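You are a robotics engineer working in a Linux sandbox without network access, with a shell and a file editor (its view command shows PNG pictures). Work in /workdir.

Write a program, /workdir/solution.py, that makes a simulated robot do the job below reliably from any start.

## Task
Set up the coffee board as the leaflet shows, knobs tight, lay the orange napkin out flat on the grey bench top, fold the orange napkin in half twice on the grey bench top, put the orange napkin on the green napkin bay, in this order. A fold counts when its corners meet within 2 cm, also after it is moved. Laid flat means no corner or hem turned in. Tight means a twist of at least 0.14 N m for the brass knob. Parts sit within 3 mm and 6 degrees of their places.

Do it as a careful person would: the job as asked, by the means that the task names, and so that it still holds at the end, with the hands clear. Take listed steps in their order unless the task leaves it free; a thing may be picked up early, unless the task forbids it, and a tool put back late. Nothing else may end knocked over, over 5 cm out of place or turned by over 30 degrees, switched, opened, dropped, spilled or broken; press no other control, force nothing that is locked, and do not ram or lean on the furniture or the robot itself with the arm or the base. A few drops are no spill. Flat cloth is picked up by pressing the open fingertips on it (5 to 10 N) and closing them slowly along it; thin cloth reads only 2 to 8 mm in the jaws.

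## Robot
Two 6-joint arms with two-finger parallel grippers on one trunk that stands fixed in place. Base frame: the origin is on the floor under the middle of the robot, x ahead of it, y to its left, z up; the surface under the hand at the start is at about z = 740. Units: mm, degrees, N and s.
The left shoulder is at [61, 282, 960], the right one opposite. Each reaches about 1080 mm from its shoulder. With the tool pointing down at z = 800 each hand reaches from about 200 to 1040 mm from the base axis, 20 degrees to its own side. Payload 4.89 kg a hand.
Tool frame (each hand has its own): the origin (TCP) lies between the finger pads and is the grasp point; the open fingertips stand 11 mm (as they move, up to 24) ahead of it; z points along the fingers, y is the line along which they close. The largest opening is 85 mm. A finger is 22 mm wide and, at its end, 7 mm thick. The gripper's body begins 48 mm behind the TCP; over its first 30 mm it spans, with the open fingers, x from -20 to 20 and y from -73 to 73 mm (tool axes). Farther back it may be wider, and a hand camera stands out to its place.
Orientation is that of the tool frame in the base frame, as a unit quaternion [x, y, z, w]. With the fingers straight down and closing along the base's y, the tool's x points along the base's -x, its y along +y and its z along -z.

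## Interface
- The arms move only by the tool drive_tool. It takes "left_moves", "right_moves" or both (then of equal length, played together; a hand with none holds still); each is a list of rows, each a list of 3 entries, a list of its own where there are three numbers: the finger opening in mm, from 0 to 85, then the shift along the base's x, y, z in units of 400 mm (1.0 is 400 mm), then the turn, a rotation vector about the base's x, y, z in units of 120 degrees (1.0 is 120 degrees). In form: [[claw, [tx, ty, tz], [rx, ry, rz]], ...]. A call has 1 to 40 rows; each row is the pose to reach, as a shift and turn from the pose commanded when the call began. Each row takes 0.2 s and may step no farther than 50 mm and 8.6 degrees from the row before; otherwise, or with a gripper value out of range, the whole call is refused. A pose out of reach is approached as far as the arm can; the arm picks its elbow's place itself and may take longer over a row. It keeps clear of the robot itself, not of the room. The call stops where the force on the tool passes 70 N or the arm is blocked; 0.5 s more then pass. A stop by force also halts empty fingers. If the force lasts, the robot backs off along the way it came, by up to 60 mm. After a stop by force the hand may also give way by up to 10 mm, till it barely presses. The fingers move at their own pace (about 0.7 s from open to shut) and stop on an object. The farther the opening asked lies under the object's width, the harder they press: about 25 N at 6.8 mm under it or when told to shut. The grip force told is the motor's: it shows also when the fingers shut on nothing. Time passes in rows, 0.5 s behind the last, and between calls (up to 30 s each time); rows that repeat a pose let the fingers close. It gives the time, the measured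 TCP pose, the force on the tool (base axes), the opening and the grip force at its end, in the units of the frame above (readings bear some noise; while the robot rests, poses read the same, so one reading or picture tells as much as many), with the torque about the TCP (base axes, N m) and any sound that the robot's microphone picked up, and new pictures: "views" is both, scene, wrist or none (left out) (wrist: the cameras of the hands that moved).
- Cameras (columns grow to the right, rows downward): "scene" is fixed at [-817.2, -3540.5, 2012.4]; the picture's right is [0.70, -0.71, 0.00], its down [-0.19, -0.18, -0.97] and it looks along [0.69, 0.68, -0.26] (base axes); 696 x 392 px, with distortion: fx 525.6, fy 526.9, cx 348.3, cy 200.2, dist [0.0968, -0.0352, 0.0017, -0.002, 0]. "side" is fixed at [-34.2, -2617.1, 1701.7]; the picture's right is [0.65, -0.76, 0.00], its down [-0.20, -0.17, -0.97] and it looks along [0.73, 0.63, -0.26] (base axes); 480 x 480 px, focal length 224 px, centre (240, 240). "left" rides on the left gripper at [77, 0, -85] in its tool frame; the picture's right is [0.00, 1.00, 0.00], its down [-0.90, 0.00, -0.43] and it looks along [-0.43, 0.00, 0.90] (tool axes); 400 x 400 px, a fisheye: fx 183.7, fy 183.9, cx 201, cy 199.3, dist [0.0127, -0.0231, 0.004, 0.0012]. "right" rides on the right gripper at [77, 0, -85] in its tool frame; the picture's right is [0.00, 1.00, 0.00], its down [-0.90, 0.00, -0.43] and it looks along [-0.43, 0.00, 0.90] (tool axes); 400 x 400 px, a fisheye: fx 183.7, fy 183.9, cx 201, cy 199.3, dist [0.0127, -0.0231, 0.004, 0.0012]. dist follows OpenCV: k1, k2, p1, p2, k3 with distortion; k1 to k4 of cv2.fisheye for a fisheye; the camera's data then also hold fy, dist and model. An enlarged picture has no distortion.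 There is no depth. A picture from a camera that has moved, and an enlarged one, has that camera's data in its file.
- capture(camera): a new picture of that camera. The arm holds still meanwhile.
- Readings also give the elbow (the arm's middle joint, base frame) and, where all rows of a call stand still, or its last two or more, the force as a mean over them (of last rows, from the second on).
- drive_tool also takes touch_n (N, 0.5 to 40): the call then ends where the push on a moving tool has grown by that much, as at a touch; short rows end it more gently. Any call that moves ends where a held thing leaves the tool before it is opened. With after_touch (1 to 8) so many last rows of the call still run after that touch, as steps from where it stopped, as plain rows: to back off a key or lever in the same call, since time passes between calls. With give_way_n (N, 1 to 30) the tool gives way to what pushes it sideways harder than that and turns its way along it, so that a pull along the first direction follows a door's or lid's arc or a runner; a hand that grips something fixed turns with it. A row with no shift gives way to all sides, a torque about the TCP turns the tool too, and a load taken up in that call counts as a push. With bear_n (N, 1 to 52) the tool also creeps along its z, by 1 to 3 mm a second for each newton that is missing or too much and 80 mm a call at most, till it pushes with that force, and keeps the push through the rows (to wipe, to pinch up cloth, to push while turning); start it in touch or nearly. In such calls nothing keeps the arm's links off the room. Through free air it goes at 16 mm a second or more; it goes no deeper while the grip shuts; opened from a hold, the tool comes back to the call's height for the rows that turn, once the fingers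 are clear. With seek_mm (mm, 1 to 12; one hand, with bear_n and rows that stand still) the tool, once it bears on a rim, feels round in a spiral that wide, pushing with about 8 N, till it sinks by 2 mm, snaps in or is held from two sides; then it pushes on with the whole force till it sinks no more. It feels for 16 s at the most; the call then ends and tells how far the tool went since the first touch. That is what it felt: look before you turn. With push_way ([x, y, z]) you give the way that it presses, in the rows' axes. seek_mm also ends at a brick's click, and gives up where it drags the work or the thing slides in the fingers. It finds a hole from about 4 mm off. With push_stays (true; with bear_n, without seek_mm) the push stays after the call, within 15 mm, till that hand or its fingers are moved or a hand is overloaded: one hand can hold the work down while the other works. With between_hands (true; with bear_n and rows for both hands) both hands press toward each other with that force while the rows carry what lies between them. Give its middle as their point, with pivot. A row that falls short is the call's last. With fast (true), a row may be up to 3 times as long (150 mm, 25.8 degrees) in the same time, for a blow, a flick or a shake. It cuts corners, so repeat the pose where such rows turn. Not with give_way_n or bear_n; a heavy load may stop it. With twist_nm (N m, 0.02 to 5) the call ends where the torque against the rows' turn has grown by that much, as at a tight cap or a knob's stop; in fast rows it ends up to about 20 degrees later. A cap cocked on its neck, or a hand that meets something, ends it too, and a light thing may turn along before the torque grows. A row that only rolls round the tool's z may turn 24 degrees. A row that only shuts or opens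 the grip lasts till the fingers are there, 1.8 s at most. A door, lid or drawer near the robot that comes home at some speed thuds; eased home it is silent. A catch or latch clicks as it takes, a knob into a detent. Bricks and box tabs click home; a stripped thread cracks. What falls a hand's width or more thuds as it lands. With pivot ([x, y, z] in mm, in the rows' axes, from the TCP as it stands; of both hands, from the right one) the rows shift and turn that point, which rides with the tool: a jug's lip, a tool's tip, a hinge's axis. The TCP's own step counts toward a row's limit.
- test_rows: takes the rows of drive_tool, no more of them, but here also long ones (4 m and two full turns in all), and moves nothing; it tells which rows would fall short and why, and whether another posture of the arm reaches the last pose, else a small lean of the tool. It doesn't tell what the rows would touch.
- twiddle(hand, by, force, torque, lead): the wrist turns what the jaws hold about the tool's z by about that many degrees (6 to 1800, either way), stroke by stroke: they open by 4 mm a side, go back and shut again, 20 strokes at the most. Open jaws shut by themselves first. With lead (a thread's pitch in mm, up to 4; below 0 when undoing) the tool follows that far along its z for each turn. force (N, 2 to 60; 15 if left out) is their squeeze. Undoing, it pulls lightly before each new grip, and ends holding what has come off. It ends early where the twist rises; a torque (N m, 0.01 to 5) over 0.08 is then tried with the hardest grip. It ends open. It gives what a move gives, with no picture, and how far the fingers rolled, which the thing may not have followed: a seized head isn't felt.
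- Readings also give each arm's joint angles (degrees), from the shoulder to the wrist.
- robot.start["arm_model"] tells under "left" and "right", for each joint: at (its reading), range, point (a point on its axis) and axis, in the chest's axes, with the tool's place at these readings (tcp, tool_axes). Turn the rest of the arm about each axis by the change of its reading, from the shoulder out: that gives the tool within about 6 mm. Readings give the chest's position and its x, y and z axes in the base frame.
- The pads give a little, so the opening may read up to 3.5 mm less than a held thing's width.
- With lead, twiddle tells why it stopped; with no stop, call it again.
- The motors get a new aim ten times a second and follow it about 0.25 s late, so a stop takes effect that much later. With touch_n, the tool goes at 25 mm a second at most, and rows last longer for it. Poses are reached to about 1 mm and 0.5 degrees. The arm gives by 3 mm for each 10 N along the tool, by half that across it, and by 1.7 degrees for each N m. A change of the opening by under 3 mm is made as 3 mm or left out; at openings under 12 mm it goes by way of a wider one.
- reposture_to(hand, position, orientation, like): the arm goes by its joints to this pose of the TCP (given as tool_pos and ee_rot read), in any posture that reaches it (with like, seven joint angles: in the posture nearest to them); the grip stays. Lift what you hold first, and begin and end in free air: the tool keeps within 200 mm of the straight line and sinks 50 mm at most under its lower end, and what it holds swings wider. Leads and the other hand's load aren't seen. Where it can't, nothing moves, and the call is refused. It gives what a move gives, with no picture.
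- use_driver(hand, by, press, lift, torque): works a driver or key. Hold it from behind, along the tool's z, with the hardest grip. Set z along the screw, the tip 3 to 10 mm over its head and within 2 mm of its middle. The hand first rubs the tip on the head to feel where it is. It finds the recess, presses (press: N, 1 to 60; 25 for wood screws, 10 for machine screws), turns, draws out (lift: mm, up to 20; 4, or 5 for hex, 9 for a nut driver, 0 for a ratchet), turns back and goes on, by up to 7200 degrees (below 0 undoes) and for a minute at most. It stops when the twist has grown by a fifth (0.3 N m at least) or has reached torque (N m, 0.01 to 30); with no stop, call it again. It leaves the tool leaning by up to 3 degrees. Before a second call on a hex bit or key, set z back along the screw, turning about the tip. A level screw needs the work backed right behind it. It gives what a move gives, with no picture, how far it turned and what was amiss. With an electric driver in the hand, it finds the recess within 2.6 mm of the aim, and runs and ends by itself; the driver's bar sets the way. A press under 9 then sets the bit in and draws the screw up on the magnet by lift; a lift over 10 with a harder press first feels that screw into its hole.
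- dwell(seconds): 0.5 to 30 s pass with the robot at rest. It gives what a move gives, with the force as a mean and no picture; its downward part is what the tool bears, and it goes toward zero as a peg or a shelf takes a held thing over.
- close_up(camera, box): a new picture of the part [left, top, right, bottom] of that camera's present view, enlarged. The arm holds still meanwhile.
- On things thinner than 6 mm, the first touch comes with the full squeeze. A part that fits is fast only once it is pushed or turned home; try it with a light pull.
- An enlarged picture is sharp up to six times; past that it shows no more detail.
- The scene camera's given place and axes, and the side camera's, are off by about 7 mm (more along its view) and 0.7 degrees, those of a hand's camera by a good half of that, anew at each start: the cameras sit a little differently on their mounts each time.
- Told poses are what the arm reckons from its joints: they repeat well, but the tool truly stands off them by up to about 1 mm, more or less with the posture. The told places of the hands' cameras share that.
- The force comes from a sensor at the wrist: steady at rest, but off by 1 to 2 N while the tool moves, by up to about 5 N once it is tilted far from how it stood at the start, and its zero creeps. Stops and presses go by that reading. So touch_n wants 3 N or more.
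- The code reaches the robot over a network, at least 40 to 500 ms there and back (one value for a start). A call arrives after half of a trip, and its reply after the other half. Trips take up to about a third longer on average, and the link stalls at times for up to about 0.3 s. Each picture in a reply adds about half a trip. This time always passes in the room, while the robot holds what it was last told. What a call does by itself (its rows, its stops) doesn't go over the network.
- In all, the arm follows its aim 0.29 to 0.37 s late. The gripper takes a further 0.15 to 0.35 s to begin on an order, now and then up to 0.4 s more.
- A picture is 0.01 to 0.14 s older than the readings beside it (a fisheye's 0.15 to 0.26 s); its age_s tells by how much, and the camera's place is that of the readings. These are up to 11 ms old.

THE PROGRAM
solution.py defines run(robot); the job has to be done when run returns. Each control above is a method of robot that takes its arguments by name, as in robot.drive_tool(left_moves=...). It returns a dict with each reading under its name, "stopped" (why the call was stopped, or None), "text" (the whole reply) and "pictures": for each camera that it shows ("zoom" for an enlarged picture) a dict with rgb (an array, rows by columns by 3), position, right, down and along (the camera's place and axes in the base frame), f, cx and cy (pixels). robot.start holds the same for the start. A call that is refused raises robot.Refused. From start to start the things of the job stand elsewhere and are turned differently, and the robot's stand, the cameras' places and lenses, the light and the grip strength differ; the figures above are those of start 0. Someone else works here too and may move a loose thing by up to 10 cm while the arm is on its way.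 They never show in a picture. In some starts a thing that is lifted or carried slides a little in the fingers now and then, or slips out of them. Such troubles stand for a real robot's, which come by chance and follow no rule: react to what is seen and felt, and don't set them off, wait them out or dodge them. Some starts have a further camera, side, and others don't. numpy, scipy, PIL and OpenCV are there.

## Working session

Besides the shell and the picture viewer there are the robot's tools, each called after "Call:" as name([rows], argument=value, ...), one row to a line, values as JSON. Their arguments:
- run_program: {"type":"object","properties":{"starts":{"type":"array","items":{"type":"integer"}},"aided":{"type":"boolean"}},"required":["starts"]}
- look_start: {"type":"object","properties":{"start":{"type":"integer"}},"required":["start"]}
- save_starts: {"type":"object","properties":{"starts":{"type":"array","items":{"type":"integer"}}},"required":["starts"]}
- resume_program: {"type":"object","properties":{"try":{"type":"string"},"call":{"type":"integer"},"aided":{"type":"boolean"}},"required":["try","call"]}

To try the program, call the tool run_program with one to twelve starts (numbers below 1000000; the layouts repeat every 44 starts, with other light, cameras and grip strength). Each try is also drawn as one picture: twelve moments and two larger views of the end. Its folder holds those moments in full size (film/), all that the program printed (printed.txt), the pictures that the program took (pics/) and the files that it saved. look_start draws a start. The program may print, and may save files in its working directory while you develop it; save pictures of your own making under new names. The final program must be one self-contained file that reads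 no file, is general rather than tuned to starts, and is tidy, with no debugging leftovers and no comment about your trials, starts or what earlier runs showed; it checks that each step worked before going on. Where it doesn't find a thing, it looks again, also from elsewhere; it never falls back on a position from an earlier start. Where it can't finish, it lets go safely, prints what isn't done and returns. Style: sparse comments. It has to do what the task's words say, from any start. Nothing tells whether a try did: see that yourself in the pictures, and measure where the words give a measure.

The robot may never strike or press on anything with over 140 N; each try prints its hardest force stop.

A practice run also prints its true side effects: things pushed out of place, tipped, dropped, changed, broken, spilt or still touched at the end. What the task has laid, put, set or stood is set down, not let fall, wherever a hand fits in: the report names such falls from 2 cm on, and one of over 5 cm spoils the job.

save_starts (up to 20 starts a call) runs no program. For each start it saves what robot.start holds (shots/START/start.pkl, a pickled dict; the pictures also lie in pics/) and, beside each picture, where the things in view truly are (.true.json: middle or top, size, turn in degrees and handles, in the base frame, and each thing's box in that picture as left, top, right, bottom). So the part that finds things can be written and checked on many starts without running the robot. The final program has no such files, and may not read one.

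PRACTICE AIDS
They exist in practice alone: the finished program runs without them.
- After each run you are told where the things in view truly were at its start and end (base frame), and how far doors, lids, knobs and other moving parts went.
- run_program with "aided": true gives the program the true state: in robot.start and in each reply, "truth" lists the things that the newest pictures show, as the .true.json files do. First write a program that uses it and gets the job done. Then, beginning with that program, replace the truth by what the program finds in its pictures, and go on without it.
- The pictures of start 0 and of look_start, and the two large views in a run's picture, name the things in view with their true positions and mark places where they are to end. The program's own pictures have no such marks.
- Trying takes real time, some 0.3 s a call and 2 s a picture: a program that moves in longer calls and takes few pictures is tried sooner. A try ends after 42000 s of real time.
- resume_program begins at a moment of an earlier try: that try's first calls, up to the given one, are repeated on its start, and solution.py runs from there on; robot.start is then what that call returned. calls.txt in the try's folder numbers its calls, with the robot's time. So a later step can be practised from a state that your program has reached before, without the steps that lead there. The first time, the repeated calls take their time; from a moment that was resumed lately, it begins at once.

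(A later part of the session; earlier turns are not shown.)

```bash
cd /workdir && cat src/i_napkin.py
```

```text
# ---------------------------------------------------------------- laying the napkin flat

def workplace(scene):
    """The middle of the bare bench beside the board, where both hands reach."""
    return np.array([scene.front + 165, scene.one(BOARD).place.pos[1] - 390, BENCH])


def nip(sheet, index, other, hand):
    """Point and yaw for a pinch with one finger on this tip of the outline and one as near as may be on the hem."""
    line = sheet.outline
    inward = unit(sum(unit(line[(index + by) % len(line)] - line[index]) for by in (-12, -7, 7, 12)))
    outer = line[index] + 11 * inward
    turns = np.arange(-75, 76, 5.0)
    bearings = heading(line[other] - line[index]) + turns
    firm = np.min([sheet.depth(outer + by * way(bearings)) for by in (25, 47)], 0)
    bearing = bearings[(np.minimum(firm, 9) - np.abs(turns) / 12).argmax()]
    return outer + 23.5 * way(bearing), wrap(bearing + 90 * hand.side)


def choose_hem(sheet, tried, chance):
    """The two tips of the outline that most likely end one hem, the left one first."""
    line, (index, angles), options = sheet.outline, sheet.tips(), []
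    for (a, angle_a), (b, angle_b) in itertools.permutations(zip(index, angles), 2):
        steps, chord = (b - a) % len(line), norm(line[a] - line[b])
        length = norm(np.diff(line[np.linspace(a, a + steps, 9).astype(int) % len(line)], axis=0)).sum()
        between = angles[((index - a) % len(line) > 0) & ((index - a) % len(line) < steps)]
        cost = (max(angle_a - 95, 0) + max(angle_b - 95, 0)) / 25 + np.maximum(135 - between, 0).sum() / 30
        cost += max(length - 285, 0) / 25 + max(255 - length, 0) / 60 + (length - chord) / 50
        cost += 1.5 * all(norm(tried - line[k]).min() < 55 for k in (a, b)) + 100 * (chord < 175)
        options.append((cost + chance.uniform(0, 0.4), *sorted((a, b), key=lambda k: -line[k, 1])))
    if not options:
        raise Trouble("the napkin shows no corners")
    log('  hem', [(round(float(c), 1), line[a, :2].astype(int).tolist(), line[b, :2].astype(int).tolist()) for c, a, b in sorted(options)[:2]])  #dev
    return min(options)[1:]


def roomy(scene, pins, opening):
    """Whether both hands can stand upright on these points together."""
    poses = {hand: (fingertips(point, 4), (yaw, 0)) for hand, (point, yaw) in pins.items()}
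    return hands_apart(poses, opening) > 0 and all(
        hand.reaches(pos + 60 * UP, turn) and pos[0] > scene.front + 14 and scene.crowding(body(hand, pos, turn, opening)) < 0.9
        for hand, (pos, turn) in poses.items())


def farthest(scene, ys, height):
    """How far ahead both hands can hold the napkin at this height."""
    x = scene.front + 295
    while not all(hand.reaches(fingertips((x, y), height), (0, 0)) for hand, y in zip(scene.bot.hands, ys)) and x > 600:
        x -= 5
    return x


def lay_out(scene, sheet, tried, chance):
    """Lifts the napkin by two of its tips, draws it tight and lays it down trailing; tells where the tips now lie."""
    bot, front = scene.bot, scene.front
    ends = choose_hem(sheet, tried, chance)
    nips = {hand: nip(sheet, end, other, hand) for hand, end, other in zip(bot.hands, ends, ends[::-1])}
    left, right = sheet.outline[list(ends)]
    facing = heading(left - right) - 90
    ahead = (sheet.middle - left) @ way(facing) > 0
    sketch(scene, sheet, 'round', [point for point, _ in nips.values()])  #dev
    if abs(facing) > 65 or not roomy(scene, nips, 40):
        goal = workplace(scene)
        slide(scene, sheet, sheet.middle, goal, -facing)
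        return goal + spin(-facing).apply(tried - sheet.middle)
    pinch(scene, nips, 40)
    for hand in [hand for hand in bot.hands if not has_cloth(hand)]:
        point, yaw = nips[hand]
        pinch(scene, {hand: (point + 8 * way(yaw - 90 * hand.side) + 8 * unit(sheet.middle - point), yaw)}, 56)
    check_cloth(bot.hands)
    held(scene, 'pinched')  #dev
    middle, left_y = (bot.left.pos + bot.right.pos) / 2, workplace(scene)[1] + 100
    apart = norm((bot.left.pos - bot.right.pos)[:2])
    y = left_y - max(apart / 2, 130)
    carry(bot, [(min(middle[0], front + 200), min(middle[1], y), 150), (front + 150, y, 310)])
    apart += tauten(bot, 360 - apart)
    check_cloth(bot.hands)
    y, ys = left_y - apart / 2, (left_y, left_y - apart)
    if ahead:
        x = farthest(scene, ys, 255)
        carry(bot, [(x - 30, y, 300), (x, y, 255), (x, y, 255), (front + 40, y, 3)], step=25)
    else:
        x = farthest(scene, ys, 3)
        carry(bot, [(front - 40, y, 310), (front - 40, y, 130), (front + 50, y, 50), (x - 50, y, 20), (x, y, 3)], step=30)
    held(scene, 'laid')  #dev
    claws = [0] * 3 + [12] * 2 + list(range(16, 41, 4)) + [40] * 2
    bear({hand: [(claw, way(hand.turn[0] + 90 * hand.side) * claw / 2, 0) for claw in claws] for hand in bot.hands}, 4)
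    lift_off(bot.hands)
    scene.napkin = at((workplace(scene)[0], y), BENCH)
    return np.array([at(hand.pos + [0, 15 * hand.side, 0], BENCH) for hand in bot.hands])


def stretch(scene, sheet, corners):
    """Draws the shorter diagonal out, which takes out ripples and skew."""
    ends = min(corners[[0, 2]], corners[[1, 3]], key=lambda pair: norm(pair[0] - pair[1]))
    ends = np.array([at(end, BENCH) for end in ends])
    points = ends + 22 * unit(sheet.middle - ends)
    goals = points + unit(ends - ends[::-1]) * np.clip((SIDE * 2 ** 0.5 - norm(ends[0] - ends[1])) / 2, 4, 28)
    if abs(sheet.place.yaw) < 25 and all(roomy(scene, {hand: (point, 0) for hand, point in zip(scene.bot.hands, spots)}, 16)
                                         for spots in (points, goals)):
        pull(scene, points, goals)
    else:
        slide(scene, sheet, sheet.middle, workplace(scene), -sheet.place.yaw)


def look_on_bench(scene, reach=240):
    """Looks at the napkin, after drawing it back if it hangs over the bench's edge."""
    for _ in range(4):
        sheet = look(scene, reach)
        if not sheet.overhangs:
            break
        slide(scene, sheet, sheet.middle, sheet.middle + [65, 0, 0])
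    return sheet


def flatten(scene):
    tried, chance, pulls = np.zeros((1, 3)), np.random.default_rng(int(scene.bot.now["time"])), 0
    for _ in range(32):
        try:
            sheet = look_on_bench(scene)
            side, angle = sheet.squareness()
            sketch(scene, sheet, 'look')  #dev
            if sheet.share > 0.7 and side > 200 and angle < 128:
                corners = sheet.corners()
                diagonal = norm(corners[:2] - corners[2:]).min()
                if sheet.share > 0.9 and side > 245 and angle < 118 and diagonal > (368 if pulls < 4 else 355):
                    return
                if pulls < 5:
                    pulls += 1
                    stretch(scene, sheet, corners)
                    continue
            pulls, tried = 0, lay_out(scene, sheet, tried, chance)
        except Trouble as trouble:
            log(' trouble', trouble)  #dev
            put_down(scene)
    raise Lost("the napkin would not lie flat")


def put_down(scene):
    """After a mishap: lays down whatever of the napkin a hand still holds, and gets the hands clear."""
    hands = [hand for hand in scene.bot.hands if has_cloth(hand)]
    for hand in scene.bot.hands:
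        if hand.pos[0] < scene.front + 20 and hand.pos[2] < BENCH + 60 and hand not in hands:
            hand.go((hand.pos + [-15, 60 * hand.side, 0],), step=15)
        if hand not in hands:
            hand.go((None, None, max(hand.claw, 30)), (None,), (None,))
            draw_back([hand])
    if len(hands) == 2:
        hands[0].go((None, None, 30), (None,), (None,), (None,))
        draw_back(hands[:1])
    for hand in hands[-1:]:
        spot = workplace(scene)
        hand.go((at(hand.pos, max(hand.pos[2], 900)), (0, 0, 0)))
        park(scene, hand.other)
        hand.go((fingertips(hand.pos, 380),), (fingertips(spot + [0, 130 * hand.side, 0], 380),),
                (fingertips(spot - [0, 110 * hand.side, 0], 12),), (None, None, 30), (None,), (None,), (None,), step=35)
        lift_off([hand], 100)
        scene.napkin = spot


# ---------------------------------------------------------------- folding and stowing it

def folding_line(scene):
    """The y at which the napkin can be folded without the left arm coming near the coffee things."""
    left, board = scene.bot.left, scene.one(BOARD).place.pos[1]
    for y in np.arange(board - 480, board - 601, -10):
        pos, turn, _ = sidelong(left, (scene.front + 175, y + 110), 17, 1)
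        if min(arm_room(scene, left, pos - frame(*turn).apply(back * UP), turn) for back in (0, 50)) > 8:
            break
    return y


def has_folds(sheet, count):
    """Whether the outline is that of a napkin neatly folded so many times."""
    sizes = np.sort(sheet.size) - [(SIDE, SIDE), (SIDE / 2, SIDE), (SIDE / 2, SIDE / 2)][count]
    return (np.abs(sizes) < 24).all() and sheet.share * SIDE ** 2 > 0.84 * sheet.size.prod()


def offer(scene, sheet, folds, hems, y):
    """Turns the loose corners the given way and slides the near ones over the bench's edge; tells where all four lie."""
    for attempt in range(5):
        scene.hems = hems + sheet.place.yaw + 90 * round((scene.hems - hems - sheet.place.yaw) / 90) if folds else sheet.place.yaw
        turn = wrap(hems - scene.hems)
        depth = sheet.size[round((turn + sheet.place.yaw) / 90) % 2]
        goal = at((scene.front + 28 + depth / 2, y), BENCH)
        if abs(turn) < 3 + attempt and (np.abs(goal - sheet.place.pos) < (30, 15, 1)).all():
            break
        slide(scene, sheet, sheet.place.pos, goal, turn)
        sheet = look_on_bench(scene, (240, 200, 160)[folds])
        sketch(scene, sheet, 'lined')  #dev
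        if not has_folds(sheet, folds):
            raise Trouble("the napkin lost its shape on the way")
    corners = sheet.corners()
    shift = [scene.front - 18 - corners[[0] if folds == 2 else [0, 3], 0].mean(), 0, 0]
    slide(scene, sheet, sheet.place.pos, sheet.place.pos + shift, -np.clip(sheet.place.yaw, -4, 4))
    corners = sheet.place.pos + shift + spin(-np.clip(sheet.place.yaw, -4, 4)).apply(corners - sheet.place.pos)
    judge(scene, 'edge', corners)  #dev
    return corners


def far_corners(scene, expected):
    """Where the far corners lie, as seen by the hands that hold the near ones."""
    centre = at(np.mean(expected, 0), BENCH)
    area = np.concatenate([ring(at(corner, BENCH), 70, 8) for corner in expected])
    sheet = Sheet(scene, [close_up(hand, area) for hand in scene.bot.hands], centre, 230)
    corners = np.array([sheet.corner(sheet.outline[(sheet.outline @ outward).argmax()], outward) for outward in unit(QUARTERS[1:3])])
    sketch(scene, sheet, 'far', corners)  #dev
    judge(scene, 'far', corners)  #dev
    if norm(corners - expected).max() > 60:
        raise Trouble("the napkin's far half did not stay flat")
    return corners


def fold(scene, sheet, folds):
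    """Takes the near corners by their faces and turns them over onto the far ones."""
    hands, front = scene.bot.hands, scene.front
    corners = offer(scene, sheet, folds, 90 * folds, folding_line(scene))
    near, far = corners[[0, 3]], corners[[1, 2]]
    tips = np.array(list(scoop(scene, dict(zip(hands, near)), 26 - 2 * folds).values()))
    check_cloth(hands)
    held(scene, 'scooped')  #dev
    beyond = (near - tips) * [-1, 1, 0] + [4 + 3 * folds, 0, 0]
    tips[:, 1] -= [1.5, -1.5]

    def swing(spots, stops, step=25):
        move({hand: [sidelong(hand, spot + [x, 0, 0], height, flip) for x, height, flip in stops] + [(None,)]
              for hand, spot in zip(hands, spots)}, step=step)
        check_cloth(hands)

    swing(tips, [(0, 40, 0.08), (5, 90, 0.25), (12, 130, 0.44)])
    far = far_corners(scene, far * [0, 1, 1] + [front + 180, 0, 0])
    excess = far[:, 0].mean() - front - 175
    if excess > 8:
        swing(tips, [(12 - excess, 130, 0.44)])
        far -= [excess, 0, 0]
    for stops in ([(-95, 118, 0.61), (-65, 100, 0.72)], [(-45, 82, 0.78), (-12, 40, 0.94), (-3, 24, 1), (0, 17, 1)]):
        spots = far - beyond
        spots[:, 1] -= np.array([0.5, -0.5]) * max((spots - tips)[0, 1] - (spots - tips)[1, 1] - 4, 0)
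        swing(spots, stops, 16)
        far = far_corners(scene, far) if stops[-1][2] < 1 else far
    held(scene, 'placed')  #dev
    move({hand: [sidelong(hand, spot, 17, 1, 18)] * 4 for hand, spot in zip(hands, spots)})
    draw_back(hands)
    scene.napkin, scene.hems = at(far.mean(0) - [65, 0, 0], BENCH), 45.0 * folds
    held(scene, 'free')  #dev
    for hand, corner, inward in zip(hands[:2 - folds], far, -QUARTERS[1:3]):
        dab(scene, hand, corner + 9 * inward)
    held(scene, 'dabbed')  #dev


def hanging(point, rise, reach=168.0):
    """The stop that holds the folded napkin's diagonal at this rise over the point that its closed corner lies on."""
    diagonal = way(-45)
    rot = Rot.from_rotvec(np.cross(UP, diagonal) * np.interp(rise, (5, 90), (45, 88)), degrees=True) * frame(-76, 90, -90)
    fingers = rot.apply(UP)
    turn = (heading(fingers), np.degrees(np.arccos(-fingers[2])))
    roll = heading((frame(*turn).inv() * rot).apply([1, 0, 0]))
    pad = point + reach * (UP * np.sin(np.radians(rise)) - diagonal * np.cos(np.radians(rise))) + 14 * way(-135)
    return pad - tip(0) * fingers, (*turn, wrap(roll + 90) - 90)


def stow(scene, sheet):
    """Carries the folded napkin by its four loose corners and lays it in the bay."""
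    hand, board = scene.bot.left, scene.one(BOARD)
    corners = offer(scene, sheet, 2, 135, workplace(scene)[1])
    length = norm((corners[0] - corners[2])[:2])
    scoop(scene, {hand: corners[0]}, 28)
    check_cloth([hand])
    held(scene, 'scooped')  #dev
    start, reach = at(corners[0] + length * way(-45), BENCH), length - 24
    end = board.place.world(BAY) + length / 2 * way(-45)
    over = at((scene.front + 70, end[1]), BENCH + 90)
    move({hand: [hanging(start, rise, reach) for rise in (10, 25, 45, 65, 80)] + [hanging(start + 80 * UP, 80, reach)]}, step=22)
    check_cloth([hand])
    held(scene, 'hanging')  #dev
    move({hand: [hanging(point, 80, reach) for point in (over, end + 80 * UP, end + 20 * UP)] + [(None,)] * 3}, step=35)
    check_cloth([hand])
    move({hand: [hanging(end + drag * way(-45), rise, reach) for rise, drag in ((72, 12), (55, 12), (38, 9), (20, 5), (7, 0))]
          + [(None,)]}, step=14)
    held(scene, 'placed')  #dev
    move({hand: [(hand.pos + 7 * UP, None, 20)] + [(None,)] * 3})
    draw_back([hand])
    held(scene, 'free')  #dev
    dab(scene, hand, end - (length - 13) * way(-45), 0, 10)
    look_over(scene, hand, board.place.world(BAY), z=1000)
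    sheet = Sheet(scene, [close_up(hand, ring(board.place.world(BAY), 135))], board.place.world(BAY), 140, board)
    sketch(scene, sheet, 'bay')  #dev
    if sheet.overhangs or not has_folds(sheet, 2):
        raise Lost("the napkin does not lie neatly in its bay")


def fold_and_stow(scene):
    """Each step begins with a look; a napkin that has lost its shape is laid flat anew."""
    scene.napkin, folds = scene.cloth.mean(0) if len(scene.cloth) else workplace(scene), None
    for _ in range(14):
        try:
            if folds is None:
                flatten(scene)
                log('FLAT', scene.bot.now['time'])  #dev
                folds = 0
            sheet = look_on_bench(scene, (240, 200, 160)[folds])
            sketch(scene, sheet, f'folds {folds}')  #dev
            if not has_folds(sheet, folds):
                folds = None
            elif folds == 2:
                return stow(scene, sheet)
            else:
                fold(scene, sheet, folds)
                folds += 1
        except Trouble as trouble:
            log(' trouble', trouble)  #dev
            put_down(scene)
    raise Lost("the napkin could not be folded neatly")


# ---------------------------------------------------------------- making room

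def move_holder(scene, rests):
    """Stands the empty post holder on the handiest of these places."""
    holder = scene.one(HOLDER)
    for _ in range(6):
        options = [(*pairing(HOLDER, grips(scene, hand, holder, holder.place, (0, 15, 30)), grips(scene, hand, holder, rest, (0, 15, 30))),
                    hand, rest) for hand in scene.bot.hands for rest in rests]
        _, *turns, hand, rest = min(options, key=lambda option: option[0])
        if not turns:
            break
        try:
            park(scene, hand.other)
            if take(scene, hand, holder, turns[0]):
                set_down(scene, hand, holder, rest, turns[1][0])
                holder.place = pinpoint(hand, HOLDER, holder.place, 8, True) or holder.place
                log('holder at', holder.place.pos, holder.place.yaw, 'for', rest.pos, rest.yaw)  #dev
                if norm(holder.place.pos - rest.pos) < 15:
                    return
        except Trouble:
            make_safe(scene, hand, holder)
    raise Lost("the post holder could not be moved")


def clear_bench(scene):
    """Sets the post holder back if it stands where the napkin is to lie; tells whether it did."""
    holder, line = scene.one(HOLDER), scene.front + 350
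    depth = np.ptp(holder.place.world(HOLDER.shell)[:, 0]) / 2
    if holder.place.pos[0] - depth > line:
        return False
    spots = [at((line + depth + 10, holder.place.pos[1] - by), BENCH) for by in range(0, 250, 50)]
    move_holder(scene, [Place(spot, holder.place.yaw) for spot in spots if scene.room_for(holder, spot, holder.place.yaw) > 15])
    return True
```

```bash
cd /workdir && cat src/b_view.py src/e_scene.py src/f_moves.py
```

```text
# ---------------------------------------------------------------- pictures

class View:
    """A hand camera's picture, with the camera's place corrected by the measured mount error."""

    def __init__(self, picture, hand):
        self.data, self.hand = picture, hand
        self.rgb = np.asarray(picture["rgb"], np.float32)
        self.told = np.column_stack([picture[k] for k in ("right", "down", "along")])
        self.focal = np.array([picture["f"], picture.get("fy", picture["f"])])
        self.middle = np.array([picture["cx"], picture["cy"]]) - 0.5
        self.lens = picture["dist"] if picture.get("model") == "fisheye" else None
        self.tool = (hand.pos, hand.rot, hand.width)
        self.mounted(hand.mount)

    def mounted(self, mount):
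        self.eye = np.asarray(self.data["position"], float) + self.told @ mount[:3]
        self.axes = self.told @ Rot.from_rotvec(mount[3:], degrees=True).as_matrix()

    def bulge(self, angle):
        return 1 + sum(k * angle ** (2 * i + 2) for i, k in enumerate(self.lens))

    def project(self, points):
        local = (np.asarray(points, float) - self.eye) @ self.axes
        if self.lens is None:
            flat = local[..., :2] / np.maximum(local[..., 2:], 1e-3)
        else:
            radius = norm(local[..., :2]) + 1e-9
            angle = np.minimum(np.arctan2(radius, local[..., 2]), 1.5)
            flat = local[..., :2] * (angle * self.bulge(angle) / radius)[..., None]
        return flat * self.focal + self.middle

    def rays(self, pixels):
        flat = (np.asarray(pixels, float) - self.middle) / self.focal
        depth = np.ones(flat.shape[:-1])
        if self.lens is not None:
            radius = angle = norm(flat) + 1e-9
            for _ in range(6):
                angle = radius / self.bulge(angle)
            flat, depth = flat * (np.sin(angle) / radius)[..., None], np.cos(angle)
        return unit(np.concatenate([flat, depth[..., None]], -1) @ self.axes.T)

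    def lift(self, pixels, z):
        rays = self.rays(pixels)
        return self.eye + rays * ((z - self.eye[2]) / np.minimum(rays[..., 2], -1e-3))[..., None]

    def sample(self, pixels, image=None):
        grid = np.asarray(pixels, np.float32)
        flat = grid.reshape(grid.shape[0], -1, 2)
        image = self.rgb if image is None else image
        out = cv2.remap(image, flat[..., 0], flat[..., 1], cv2.INTER_LINEAR, borderMode=cv2.BORDER_REPLICATE)
        return out.reshape(grid.shape[:-1] + image.shape[2:])

    def inside(self, pixels, margin=2):
        size = np.array(self.rgb.shape[1::-1])
        ok = ((pixels >= margin) & (pixels <= size - 1 - margin)).all(-1)
        return ok if self.lens is None else ok & (norm(pixels - self.middle) < 0.48 * size[0])

    def shows(self, points):
        """Whether points are in the picture and not behind the hand's own fingers."""
        pos, rot, opening = self.tool
        eye, local = (self.eye - pos) @ rot.as_matrix(), (points - pos) @ rot.as_matrix()
        seen = self.inside(self.project(points), 4)
        for x in (12, 0, -12):
            cut = eye + (local - eye) * ((eye[0] - x) / np.maximum(eye[0] - local[..., 0], 1e-3))[..., None]
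            out, back = np.abs(cut[..., 1]) - opening / 2, tip(opening) - cut[..., 2]
            finger = (back > -2) & (out > -1.5 - np.maximum(back - 38, 0)) & (out < np.clip(back, 15, 36))
            seen &= (local[..., 0] > x) | ~(finger | (cut[..., 2] < -40))
        return seen

    def tones(self, points):
        """Lightness, redness and blueness as logarithms, against the bench's own colour."""
        colour = np.log((self.sample(self.project(points)) / self.hand.white + 0.04) / 1.04)
        return np.stack([colour.mean(-1), colour[..., 0] - colour[..., 1], colour[..., 2] - colour[..., 1]], -1)


class Grid:
    """A level raster over the bench: rows run along x, columns along y."""

    def __init__(self, low, high, pitch):
        self.low, self.pitch = np.array(low[:2], float), pitch
        self.shape = tuple(np.ceil((np.array(high[:2]) - self.low) / pitch).astype(int) + 1)

    @classmethod
    def around(cls, centre, reach, pitch):
        return cls(np.array(centre[:2]) - reach, np.array(centre[:2]) + reach, pitch)

    def points(self, z):
        cells = np.stack(np.meshgrid(*map(np.arange, self.shape), indexing="ij"), -1)
        return self.place(cells, z)

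    def place(self, cells, z):
        xy = self.low + np.asarray(cells, float) * self.pitch
        return np.concatenate([xy, np.full(xy.shape[:-1] + (1,), z)], -1)

    def cells(self, points):
        return (np.asarray(points, float)[..., :2] - self.low) / self.pitch

    def read(self, image, points, order=1):
        return ndimage.map_coordinates(image, np.moveaxis(self.cells(points), -1, 0), order=order, mode="nearest")


TONES = {
    "wood": ((-1.3, 0.2), (0.05, 0.42), (-0.95, -0.28)),
    "green": ((-3.0, -0.7), (-0.9, -0.18), (-0.5, 0.0)),
    "brown": ((-3.0, -0.8), (0.28, 0.7), (-0.62, -0.15)),
    "brass": ((-2.6, 0.2), (0.0, 0.85), (-2.2, -0.66)),
    "red": ((-2.2, -0.2), (0.55, 1.8), (-0.42, 0.15)),
    "orange": ((-2.4, 0.3), (0.27, 1.3), (-1.1, -0.2)),
    "blue": ((-1.3, 0.0), (-0.7, -0.13), (0.04, 0.4)),
    "black": ((-3.3, -0.8), (-0.1, 0.22), (-0.2, 0.12)),
    "dark": ((-3.0, -0.45), (0.03, 0.7), (-0.62, 0.0)),
    "dim": ((-1.4, -0.35), (-0.1, 0.15), (-0.17, 0.08)),
    "pale": ((-0.5, 0.4), (-0.08, 0.1), (-0.1, 0.12)),
    "plain": ((-1.3, 0.4), (-0.1, 0.13), (-0.2, 0.12)),
}


def likeness(tones, name):
    low, high = np.array(TONES[name]).T
    return np.clip(1 - (np.maximum(low - tones, tones - high) / [0.3, 0.07, 0.07]).max(-1), 0, 1)


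def balance(view):
    """Takes the bench's colour from a wide picture."""
    points = Grid((520, -300), (950, 700), 6).points(BENCH)
    colours = view.sample(view.project(points))[view.shows(points)]
    view.hand.white = np.median(colours[colours.min(1) >= np.percentile(colours.min(1), 45)], 0)


def picture(hand):
    return View(hand.bot.call("capture", camera=hand.name)["pictures"][hand.name], hand)


def close_up(hand, points):
    """An enlarged picture that takes in the given points."""
    start = hand.bot.robot.start
    first = start["pictures"][hand.name]
    carry = hand.rot * Rot.from_quat(start[hand.name + "_ee_rot"]).inv()
    data = dict(first, position=hand.pos + carry.apply(first["position"] - np.array(start[hand.name + "_tool_pos"])),
                **{k: carry.apply(first[k]) for k in ("right", "down", "along")})
    wide = View(data, hand)
    pixels = wide.project(np.reshape(points, (-1, 3)))
    centre, half = (pixels.min(0) + pixels.max(0)) / 2, max(np.ptp(pixels, axis=0).max() / 2 + 2, 16)
    box = np.clip(np.r_[centre - half, centre + half], 0, wide.rgb.shape[0]).round().astype(int)
    if min(box[2:] - box[:2]) < 12:
        raise Trouble("the place to look at is out of the camera's view")
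    return View(hand.bot.call("close_up", camera=hand.name, box=box.tolist())["pictures"]["zoom"], hand)


def dots(xs, ys, z):
    return [(x, y, z) for x in xs for y in ys]


def ring(centre, radius, count=12):
    return np.asarray(centre, float) + radius * way(np.arange(count) * 360.0 / count)


# ---------------------------------------------------------------- what stands where

class Thing:
    """A thing in its place; seat is its place on the board once it is fitted, held its place in the hand."""

    def __init__(self, kind, place):
        self.kind, self.place, self.seat, self.held, self.gripped = kind, place, None, None, None

    def gaps(self, points):
        """Level and upright distances of points from each of the thing's solids."""
        local, solids = self.place.local(points)[..., None, :], self.kind.solids
        beyond = np.abs(local[..., :2] - solids[:, :2]) - solids[:, 2:4]
        return norm(np.maximum(beyond, 0)) + np.minimum(beyond.max(-1), 0) - solids[:, 4], local[..., 2] - solids[:, 5]

    def silhouette(self, view):
        return cv2.convexHull(np.clip(view.project(self.place.world(self.kind.shell)), -4000, 4000).astype(np.int32))


def body(hand, pos, turn, opening):
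    """Points on the underside of the hand and wrist."""
    half, end = opening / 2, tip(opening)
    finger = np.array([(11, half, end), (11, half + 7, end), (11, half + 13, end - 6), (13, half + 14, end - 38),
                       (15, half + 33, end - 47), (15, half + 32, end - 62), (14, 61 + half / 4.5, end - 85)])
    points = [finger * [x, y, 1] for x in (1, 0, -1) for y in (1, -1)]
    points += [dots((-20, 20), (-20, 0, 20), -48), dots((-56, -40, 66, 82), (-15, 0, 15), -84),
               dots((96,), (-14, 14), -105), ring(-102 * UP, 38), ring(-190 * UP, 45, 8)]
    rot = frame(*turn)
    joint, wrist = hand.posture(pos, rot)[3], pos - rot.apply(hand.length * UP)
    shell = np.r_[ring(-35 * UP, 55, 6), [-68 * UP]]
    return np.concatenate([rot.apply(np.concatenate(points)) + pos, joint + shell, (joint + wrist) / 2 + shell])


def doubt(kind, shift=2.0, turn=3.0, rise=0.0, lean=0.0):
    return [shift, shift, rise, lean, lean, turn if kind.period else 0]


def borne_out(kind, place, view, expected):
    """Whether the picture shows the thing there; colours fade in the hand's shadow, so edges do for a known one."""
    edges, colours = support(kind.edges, place, view), colouring(kind, place, view)
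    log('   check', kind.name, place.pos, round(place.yaw, 1), edges, colours)  #dev
    keep(kind.name.replace(' ', '_'), view, (place.pos, place.rot.as_quat()))  #dev
    if kind is LEAFLET:
        return edges > 0.4 and edges + colours > 0.95
    if kind is POST:
        return edges > 0.66
    return edges > 0.61 and (expected or colours > 0.3) or kind is KNOB and min(edges, colours) > 0.44


def pinpoint(hand, kind, guess, reach, expected=False, view=None):
    """The exact place of a thing that should stand near the guess, or None."""
    view = view or close_up(hand, kind.hull(guess, reach / 2 + 3))
    extent = norm(kind.points[:, :2]).max()
    pitch = max(1.0, extent / 70)
    corners = view.lift(view.project(kind.hull(guess, reach + 14)), BENCH)
    corners = np.clip(corners, guess.pos - 500, guess.pos + 500)
    chart = Chart(view, Grid(corners.min(0), corners.max(0), pitch))
    spread = np.degrees(min(reach / extent, 0.75))
    yaws = guess.yaw + np.linspace(-spread, spread, 9) if kind.period else [guess.yaw]
    _, place = chart.search(kind, Grid.around(guess.pos, reach, pitch), guess.pos[2], yaws, 1)[0]
    if kind is MUG:
        _, place = chart.search(kind, Grid.around(place.pos, 2, pitch), guess.pos[2], np.arange(0, 360, 6.0), 1)[0]
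    slack, reaches = doubt(kind, lean=1.0 * (kind is POST)), np.array([2, 1.2, 0.7, 0.5]) * pitch
    place = max((fit(kind.edges, start, [view], slack, reaches) for start in (place, Place(guess.pos, guess.yaw))),
                key=lambda place: support(kind.edges, place, view))
    return place if borne_out(kind, place, view, expected) else None


class Scene:
    AREA = Grid((400, -480), (1120, 880), 3.0)

    def __init__(self, bot):
        self.bot, self.things, self.cloth, self.fronts = bot, [], np.zeros((0, 3)), []
        self.napkin, self.hems = None, 0.0  # the napkin's middle, and the way that its loose corners point

    @property
    def front(self):
        if not self.fronts:
            raise Trouble("the bench's front edge was not found")
        return np.median(self.fronts)

    def all(self, kind):
        return [thing for thing in self.things if thing.kind is kind]

    def one(self, kind):
        if not self.all(kind):
            raise Trouble(f"the {kind.name} was not found")
        return self.all(kind)[0]

    def move_board(self, place):
        self.one(BOARD).place = place
        for thing in self.things:
            if thing.seat is not None:
                thing.place = place * thing.seat

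    def missing(self):
        return [kind for kind, count in COUNTS.items() if len(self.all(kind)) < count]

    def room(self, spots, skip=()):
        """Level distance of bench spots from the nearest thing, the napkin and the front edge."""
        gaps = [thing.gaps(spots)[0].min(-1) for thing in self.things if thing not in skip]
        if len(self.cloth):
            gaps.append(norm(spots[..., None, :2] - self.cloth[:, :2]).min(-1) - 12)
        return np.min(gaps + [spots[..., 0] - self.front - 25], 0)

    def room_for(self, thing, spots, yaw):
        """The gap that would be left round the thing if it stood at these spots."""
        centres, radius = thing.kind.discs
        return self.room(spots[..., None, :] + spin(yaw).apply(centres), [thing]).min(-1) - radius

    def crowding(self, points, skip=()):
        """How tight it is for points that come straight down to these places; infinite if they would touch."""
        if points[:, 2].min() < BENCH + 0.8:
            return np.inf
        cost = 0.0
        for thing in self.things:
            if thing not in skip and norm(thing.place.pos - points[0]) < thing.kind.radius + 380:
                level, upright = thing.gaps(points)
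                gap = np.maximum(level, 4 * upright).min()
                cost += np.inf if gap < 2.5 else np.exp(-gap / 8)
        low = points[points[:, 2] < BENCH + 50]
        if len(low) and len(self.cloth):
            cost += 0.4 * np.exp(-norm(low[:, None, :2] - self.cloth[:, :2]).min() / 15)
        return cost

    def headroom(self, points, skip=(), margin=18):
        """By how much the points must be raised to pass over everything near them."""
        need = BENCH + 75 - points[..., 2].min()
        for thing in self.things:
            if thing not in skip:
                level, upright = thing.gaps(points)
                need = max(need, np.where(level < margin, margin - upright, -np.inf).max())
        return need

    def open_to(self, view, points, skip=()):
        """Which points the picture shows, with no known thing before or behind them."""
        hidden = np.zeros(view.rgb.shape[:2], np.uint8)
        for thing in self.things:
            if thing not in skip:
                cv2.fillConvexPoly(hidden, thing.silhouette(view), 255)
        return view.shows(points) & (view.sample(view.project(points), cv2.dilate(hidden, np.ones((5, 5)))) == 0)

    def note_cloth(self, view):
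        """Brings what is known of the napkin's place up to date."""
        grid = Grid(self.AREA.low - 40, (1000, 700), 4.0)
        points = grid.points(BENCH + 4)
        orange = self.open_to(view, points) & (likeness(view.tones(points), "orange") > 0.5)
        labels, _ = ndimage.label(ndimage.binary_opening(orange, iterations=2))
        areas = np.bincount(labels[labels > 0], minlength=1) * grid.pitch ** 2
        kept = self.cloth[~self.open_to(view, self.cloth)] if len(self.cloth) else self.cloth
        self.cloth = np.r_[kept, points[::3, ::3][(areas[labels] > 3000)[::3, ::3]]]

    def note_front(self, view):
        """Finds the bench's front edge: the first long straight edge on the way to the robot."""
        xs, ys = np.arange(380.0, 580, 2), np.arange(-200.0, 200, 8) + view.eye[1]
        best = []
        for slope in np.linspace(-0.08, 0.08, 9):
            points = np.stack(np.broadcast_arrays(xs[:, None] + slope * (ys - ys.mean()), ys, BENCH), -1)
            step = norm(ndimage.gaussian_filter1d(view.tones(points), 1.0, axis=0, order=1))
            sharp = step - ndimage.median_filter(step, (11, 1)) > 0.012
            best.append((sharp & view.shows(points)).sum(1) / np.maximum(view.shows(points).sum(1), 25))
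        share = np.max(best, 0)
        lines = xs[share > 0.75]
        if len(lines):
            self.fronts.append(lines[lines > lines.max() - 10].mean())

    def taken(self, kind, place, view):
        """Whether a likely place is merely a known thing, or a drawing on the leaflet."""
        for thing in self.things:
            if kind is LEAFLET:
                if thing.kind is BOARD and thing.place.local(place.pos)[1] < 105:
                    return True
            elif thing.kind is LEAFLET:
                if cv2.pointPolygonTest(thing.silhouette(view), view.project(place.pos).tolist(), False) > 0:
                    return True
            elif thing.gaps(place.pos)[0].min() < 5 and not (thing.kind is HOLDER and place.pos[2] > BENCH + 3):
                return True
        return False

    def scan(self, hand, kinds=COUNTS):
        """Looks for whatever is still missing in what the hand's camera sees now."""
        view = picture(hand)
        if hand.white is None:
            balance(view)
        keep('scan', view)  #dev
        chart = Chart(view, Grid(self.AREA.low - 40, (1300, 930), 2.0))
        for kind in [kind for kind in self.missing() if kind in kinds]:
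            yaws = np.arange(-115, -64, 5.0) if kind in (BOARD, LEAFLET) else [0.0] if kind is POST else None
            found = chart.search(kind, self.AREA, yaws=yaws, most=8)
            if kind is POST:
                found = [(1, holder.place * Place((x, 0, 6))) for holder in self.all(HOLDER) for x in (-28, 28)] + found
            found = [place for score, place in found if score > 0.15 and not self.taken(kind, place, view)]
            for guess in found[:COUNTS[kind] + 1 + 2 * (kind is POST)]:
                if kind in self.missing() and not self.taken(kind, guess, view) and view.shows(kind.hull(guess)).mean() > 0.6:
                    place = pinpoint(hand, kind, guess, 6 if guess.pos[2] > BENCH else 14)
                    if place is not None and not self.taken(kind, place, view):
                        self.things.append(Thing(kind, place))
        self.note_cloth(view)
        if hand.mount.any():
            self.note_front(view)


# ---------------------------------------------------------------- moving about

def within_reach(hand, pos, turn):
    pos = np.array(pos, float)
    for _ in range(80):
        if hand.posture(pos, frame(*turn))[0] > 4:
            break
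        pos += 5 * unit(at(hand.base - pos, 0)) * (1 if norm((pos - hand.base)[:2]) > 600 else -1)
    return pos


def guarded(reply):
    if reply["stopped"]:
        raise Trouble(f"a move was stopped: {reply['stopped']}")


def way_to(scene, hand, goal, turn, opening=None, load=None):
    """Stops that lead up, across and down to the goal, no higher than the things on the way demand."""
    start, goal = hand.pos, np.asarray(goal, float)
    turn = hand.unwound(start, hand.turn, goal, (list(turn) + [0.0, 0.0])[:3])
    level = 0.0
    for s in np.linspace(0, 1, int(max(norm((goal - start)[:2]) / 15, np.abs(turn - hand.turn).max() / 10)) + 2):
        pos, lean = at(start + (goal - start) * s, 900), hand.turn + (turn - hand.turn) * s
        points = body(hand, pos, lean, max(hand.width, opening or 0))
        if load is not None:
            points = np.r_[points, load.kind.hull(Place(pos, frame(*lean)) * load.held)]
        level = max(level, 900 + scene.headroom(points, [load]))
    high = [at(start, max(level, start[2])), at(goal, max(level, goal[2]))]
    return [(within_reach(hand, high[0], hand.turn),), (within_reach(hand, high[1], turn), turn, opening), (goal,), (None,), (None,)]


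def travel(scene, hand, goal, turn, opening=None, load=None):
    guarded(hand.go(*way_to(scene, hand, goal, turn, opening, load)))


def park(scene, hand):
    """Takes a hand out of the other's way."""
    spot = np.array([430.0, 90 + hand.side * 560, 1010.0])
    if norm(hand.pos - spot) > 30:
        travel(scene, hand, spot, (0, 0), 85)


def look_over(scene, hand, spot, yaw=0.0, z=1080.0):
    """Holds the camera high over a spot, or as near to that as the arm reaches."""
    park(scene, hand.other)
    turn = (yaw, np.interp(spot[0], (600, 700), (0, 10)))
    travel(scene, hand, within_reach(hand, at(spot, z) + 60 * way(yaw), turn), turn, 85)


def calibrate(scene, hand):
    """Finds how the camera really sits on the hand, from several views of the board."""
    board = scene.one(BOARD)
    park(scene, hand.other)
    middle, views = board.place.world([93, 0, 16]), []
    for yaw, offset in ((0, (-40, 60, 290)), (75, (10, 70, 190)), (150, (-70, 30, 240)), (-75, (-30, -110, 230)),
                        (0, (20, -90, 180)), (-150, (-90, -10, 210))):
        pos = within_reach(hand, middle + offset, (yaw, 0))
        if hand.reaches(pos, (yaw, 0), 0):
            travel(scene, hand, pos, (yaw, 0), 85)
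            views.append(close_up(hand, ring(middle, 125)))
            keep('cal', views[-1])  #dev
    place = fit(BOARD.edges, board.place, views, [8, 8, 0, 0, 0, 2], (9, 7, 5, 4, 3, 2, 1.2, 0.8, 0.5), mount=True)
    log('calibrated', hand.name, hand.mount, place.pos, place.yaw, np.array([support(BOARD.edges, place, v) for v in views]))  #dev
    if np.median([support(BOARD.edges, place, view) for view in views]) < 0.7:
        hand.mount = np.zeros(6)
        return False
    board.place = place
    return True


def find_all(scene, kinds=COUNTS, near=None):
    """Looks from one place after another until none of these kinds is missing."""
    left, right = scene.bot.hands
    spots = [(left, (700, 300), 0), (right, (780, -120), 0), (left, (600, 560), 20), (right, (620, -150), -20),
             (left, (620, 80), -20), (right, (850, 0), 50), (right, (850, -300), -50), (left, (800, 620), 40),
             (left, (520, 300), 0), (left, (560, 720), 0), (right, (520, -50), 0)]
    if near is not None:
        spots = [(left if near[1] > 60 else right, near, yaw) for yaw in (0, 60)] + spots
    for hand, spot, yaw in spots:
        if not set(kinds) & set(scene.missing()):
            break
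        look_over(scene, hand, spot, yaw)
        scene.scan(hand, kinds)
    log('missing', [k.name for k in scene.missing() if k in kinds])  #dev


def survey(scene):
    scene.bot.together(*[[(at(hand.pos, max(hand.pos[2], 1060)), None, 85)] for hand in scene.bot.hands])
    find_all(scene, [BOARD, LEAFLET])
    for hand, spots in zip(scene.bot.hands, ([(580, 200), (580, 500)], [(580, -60), (800, -120)])):
        if not any(calibrate(scene, hand) for _ in range(2)):
            raise Trouble(f"the {hand.name} camera could not be checked against the board")
        for spot in spots:
            look_over(scene, hand, spot)
            scene.scan(hand, [kind for kind in COUNTS if hand.side < 0 or kind not in (HOLDER, POST, KNOB)])
    find_all(scene)
```

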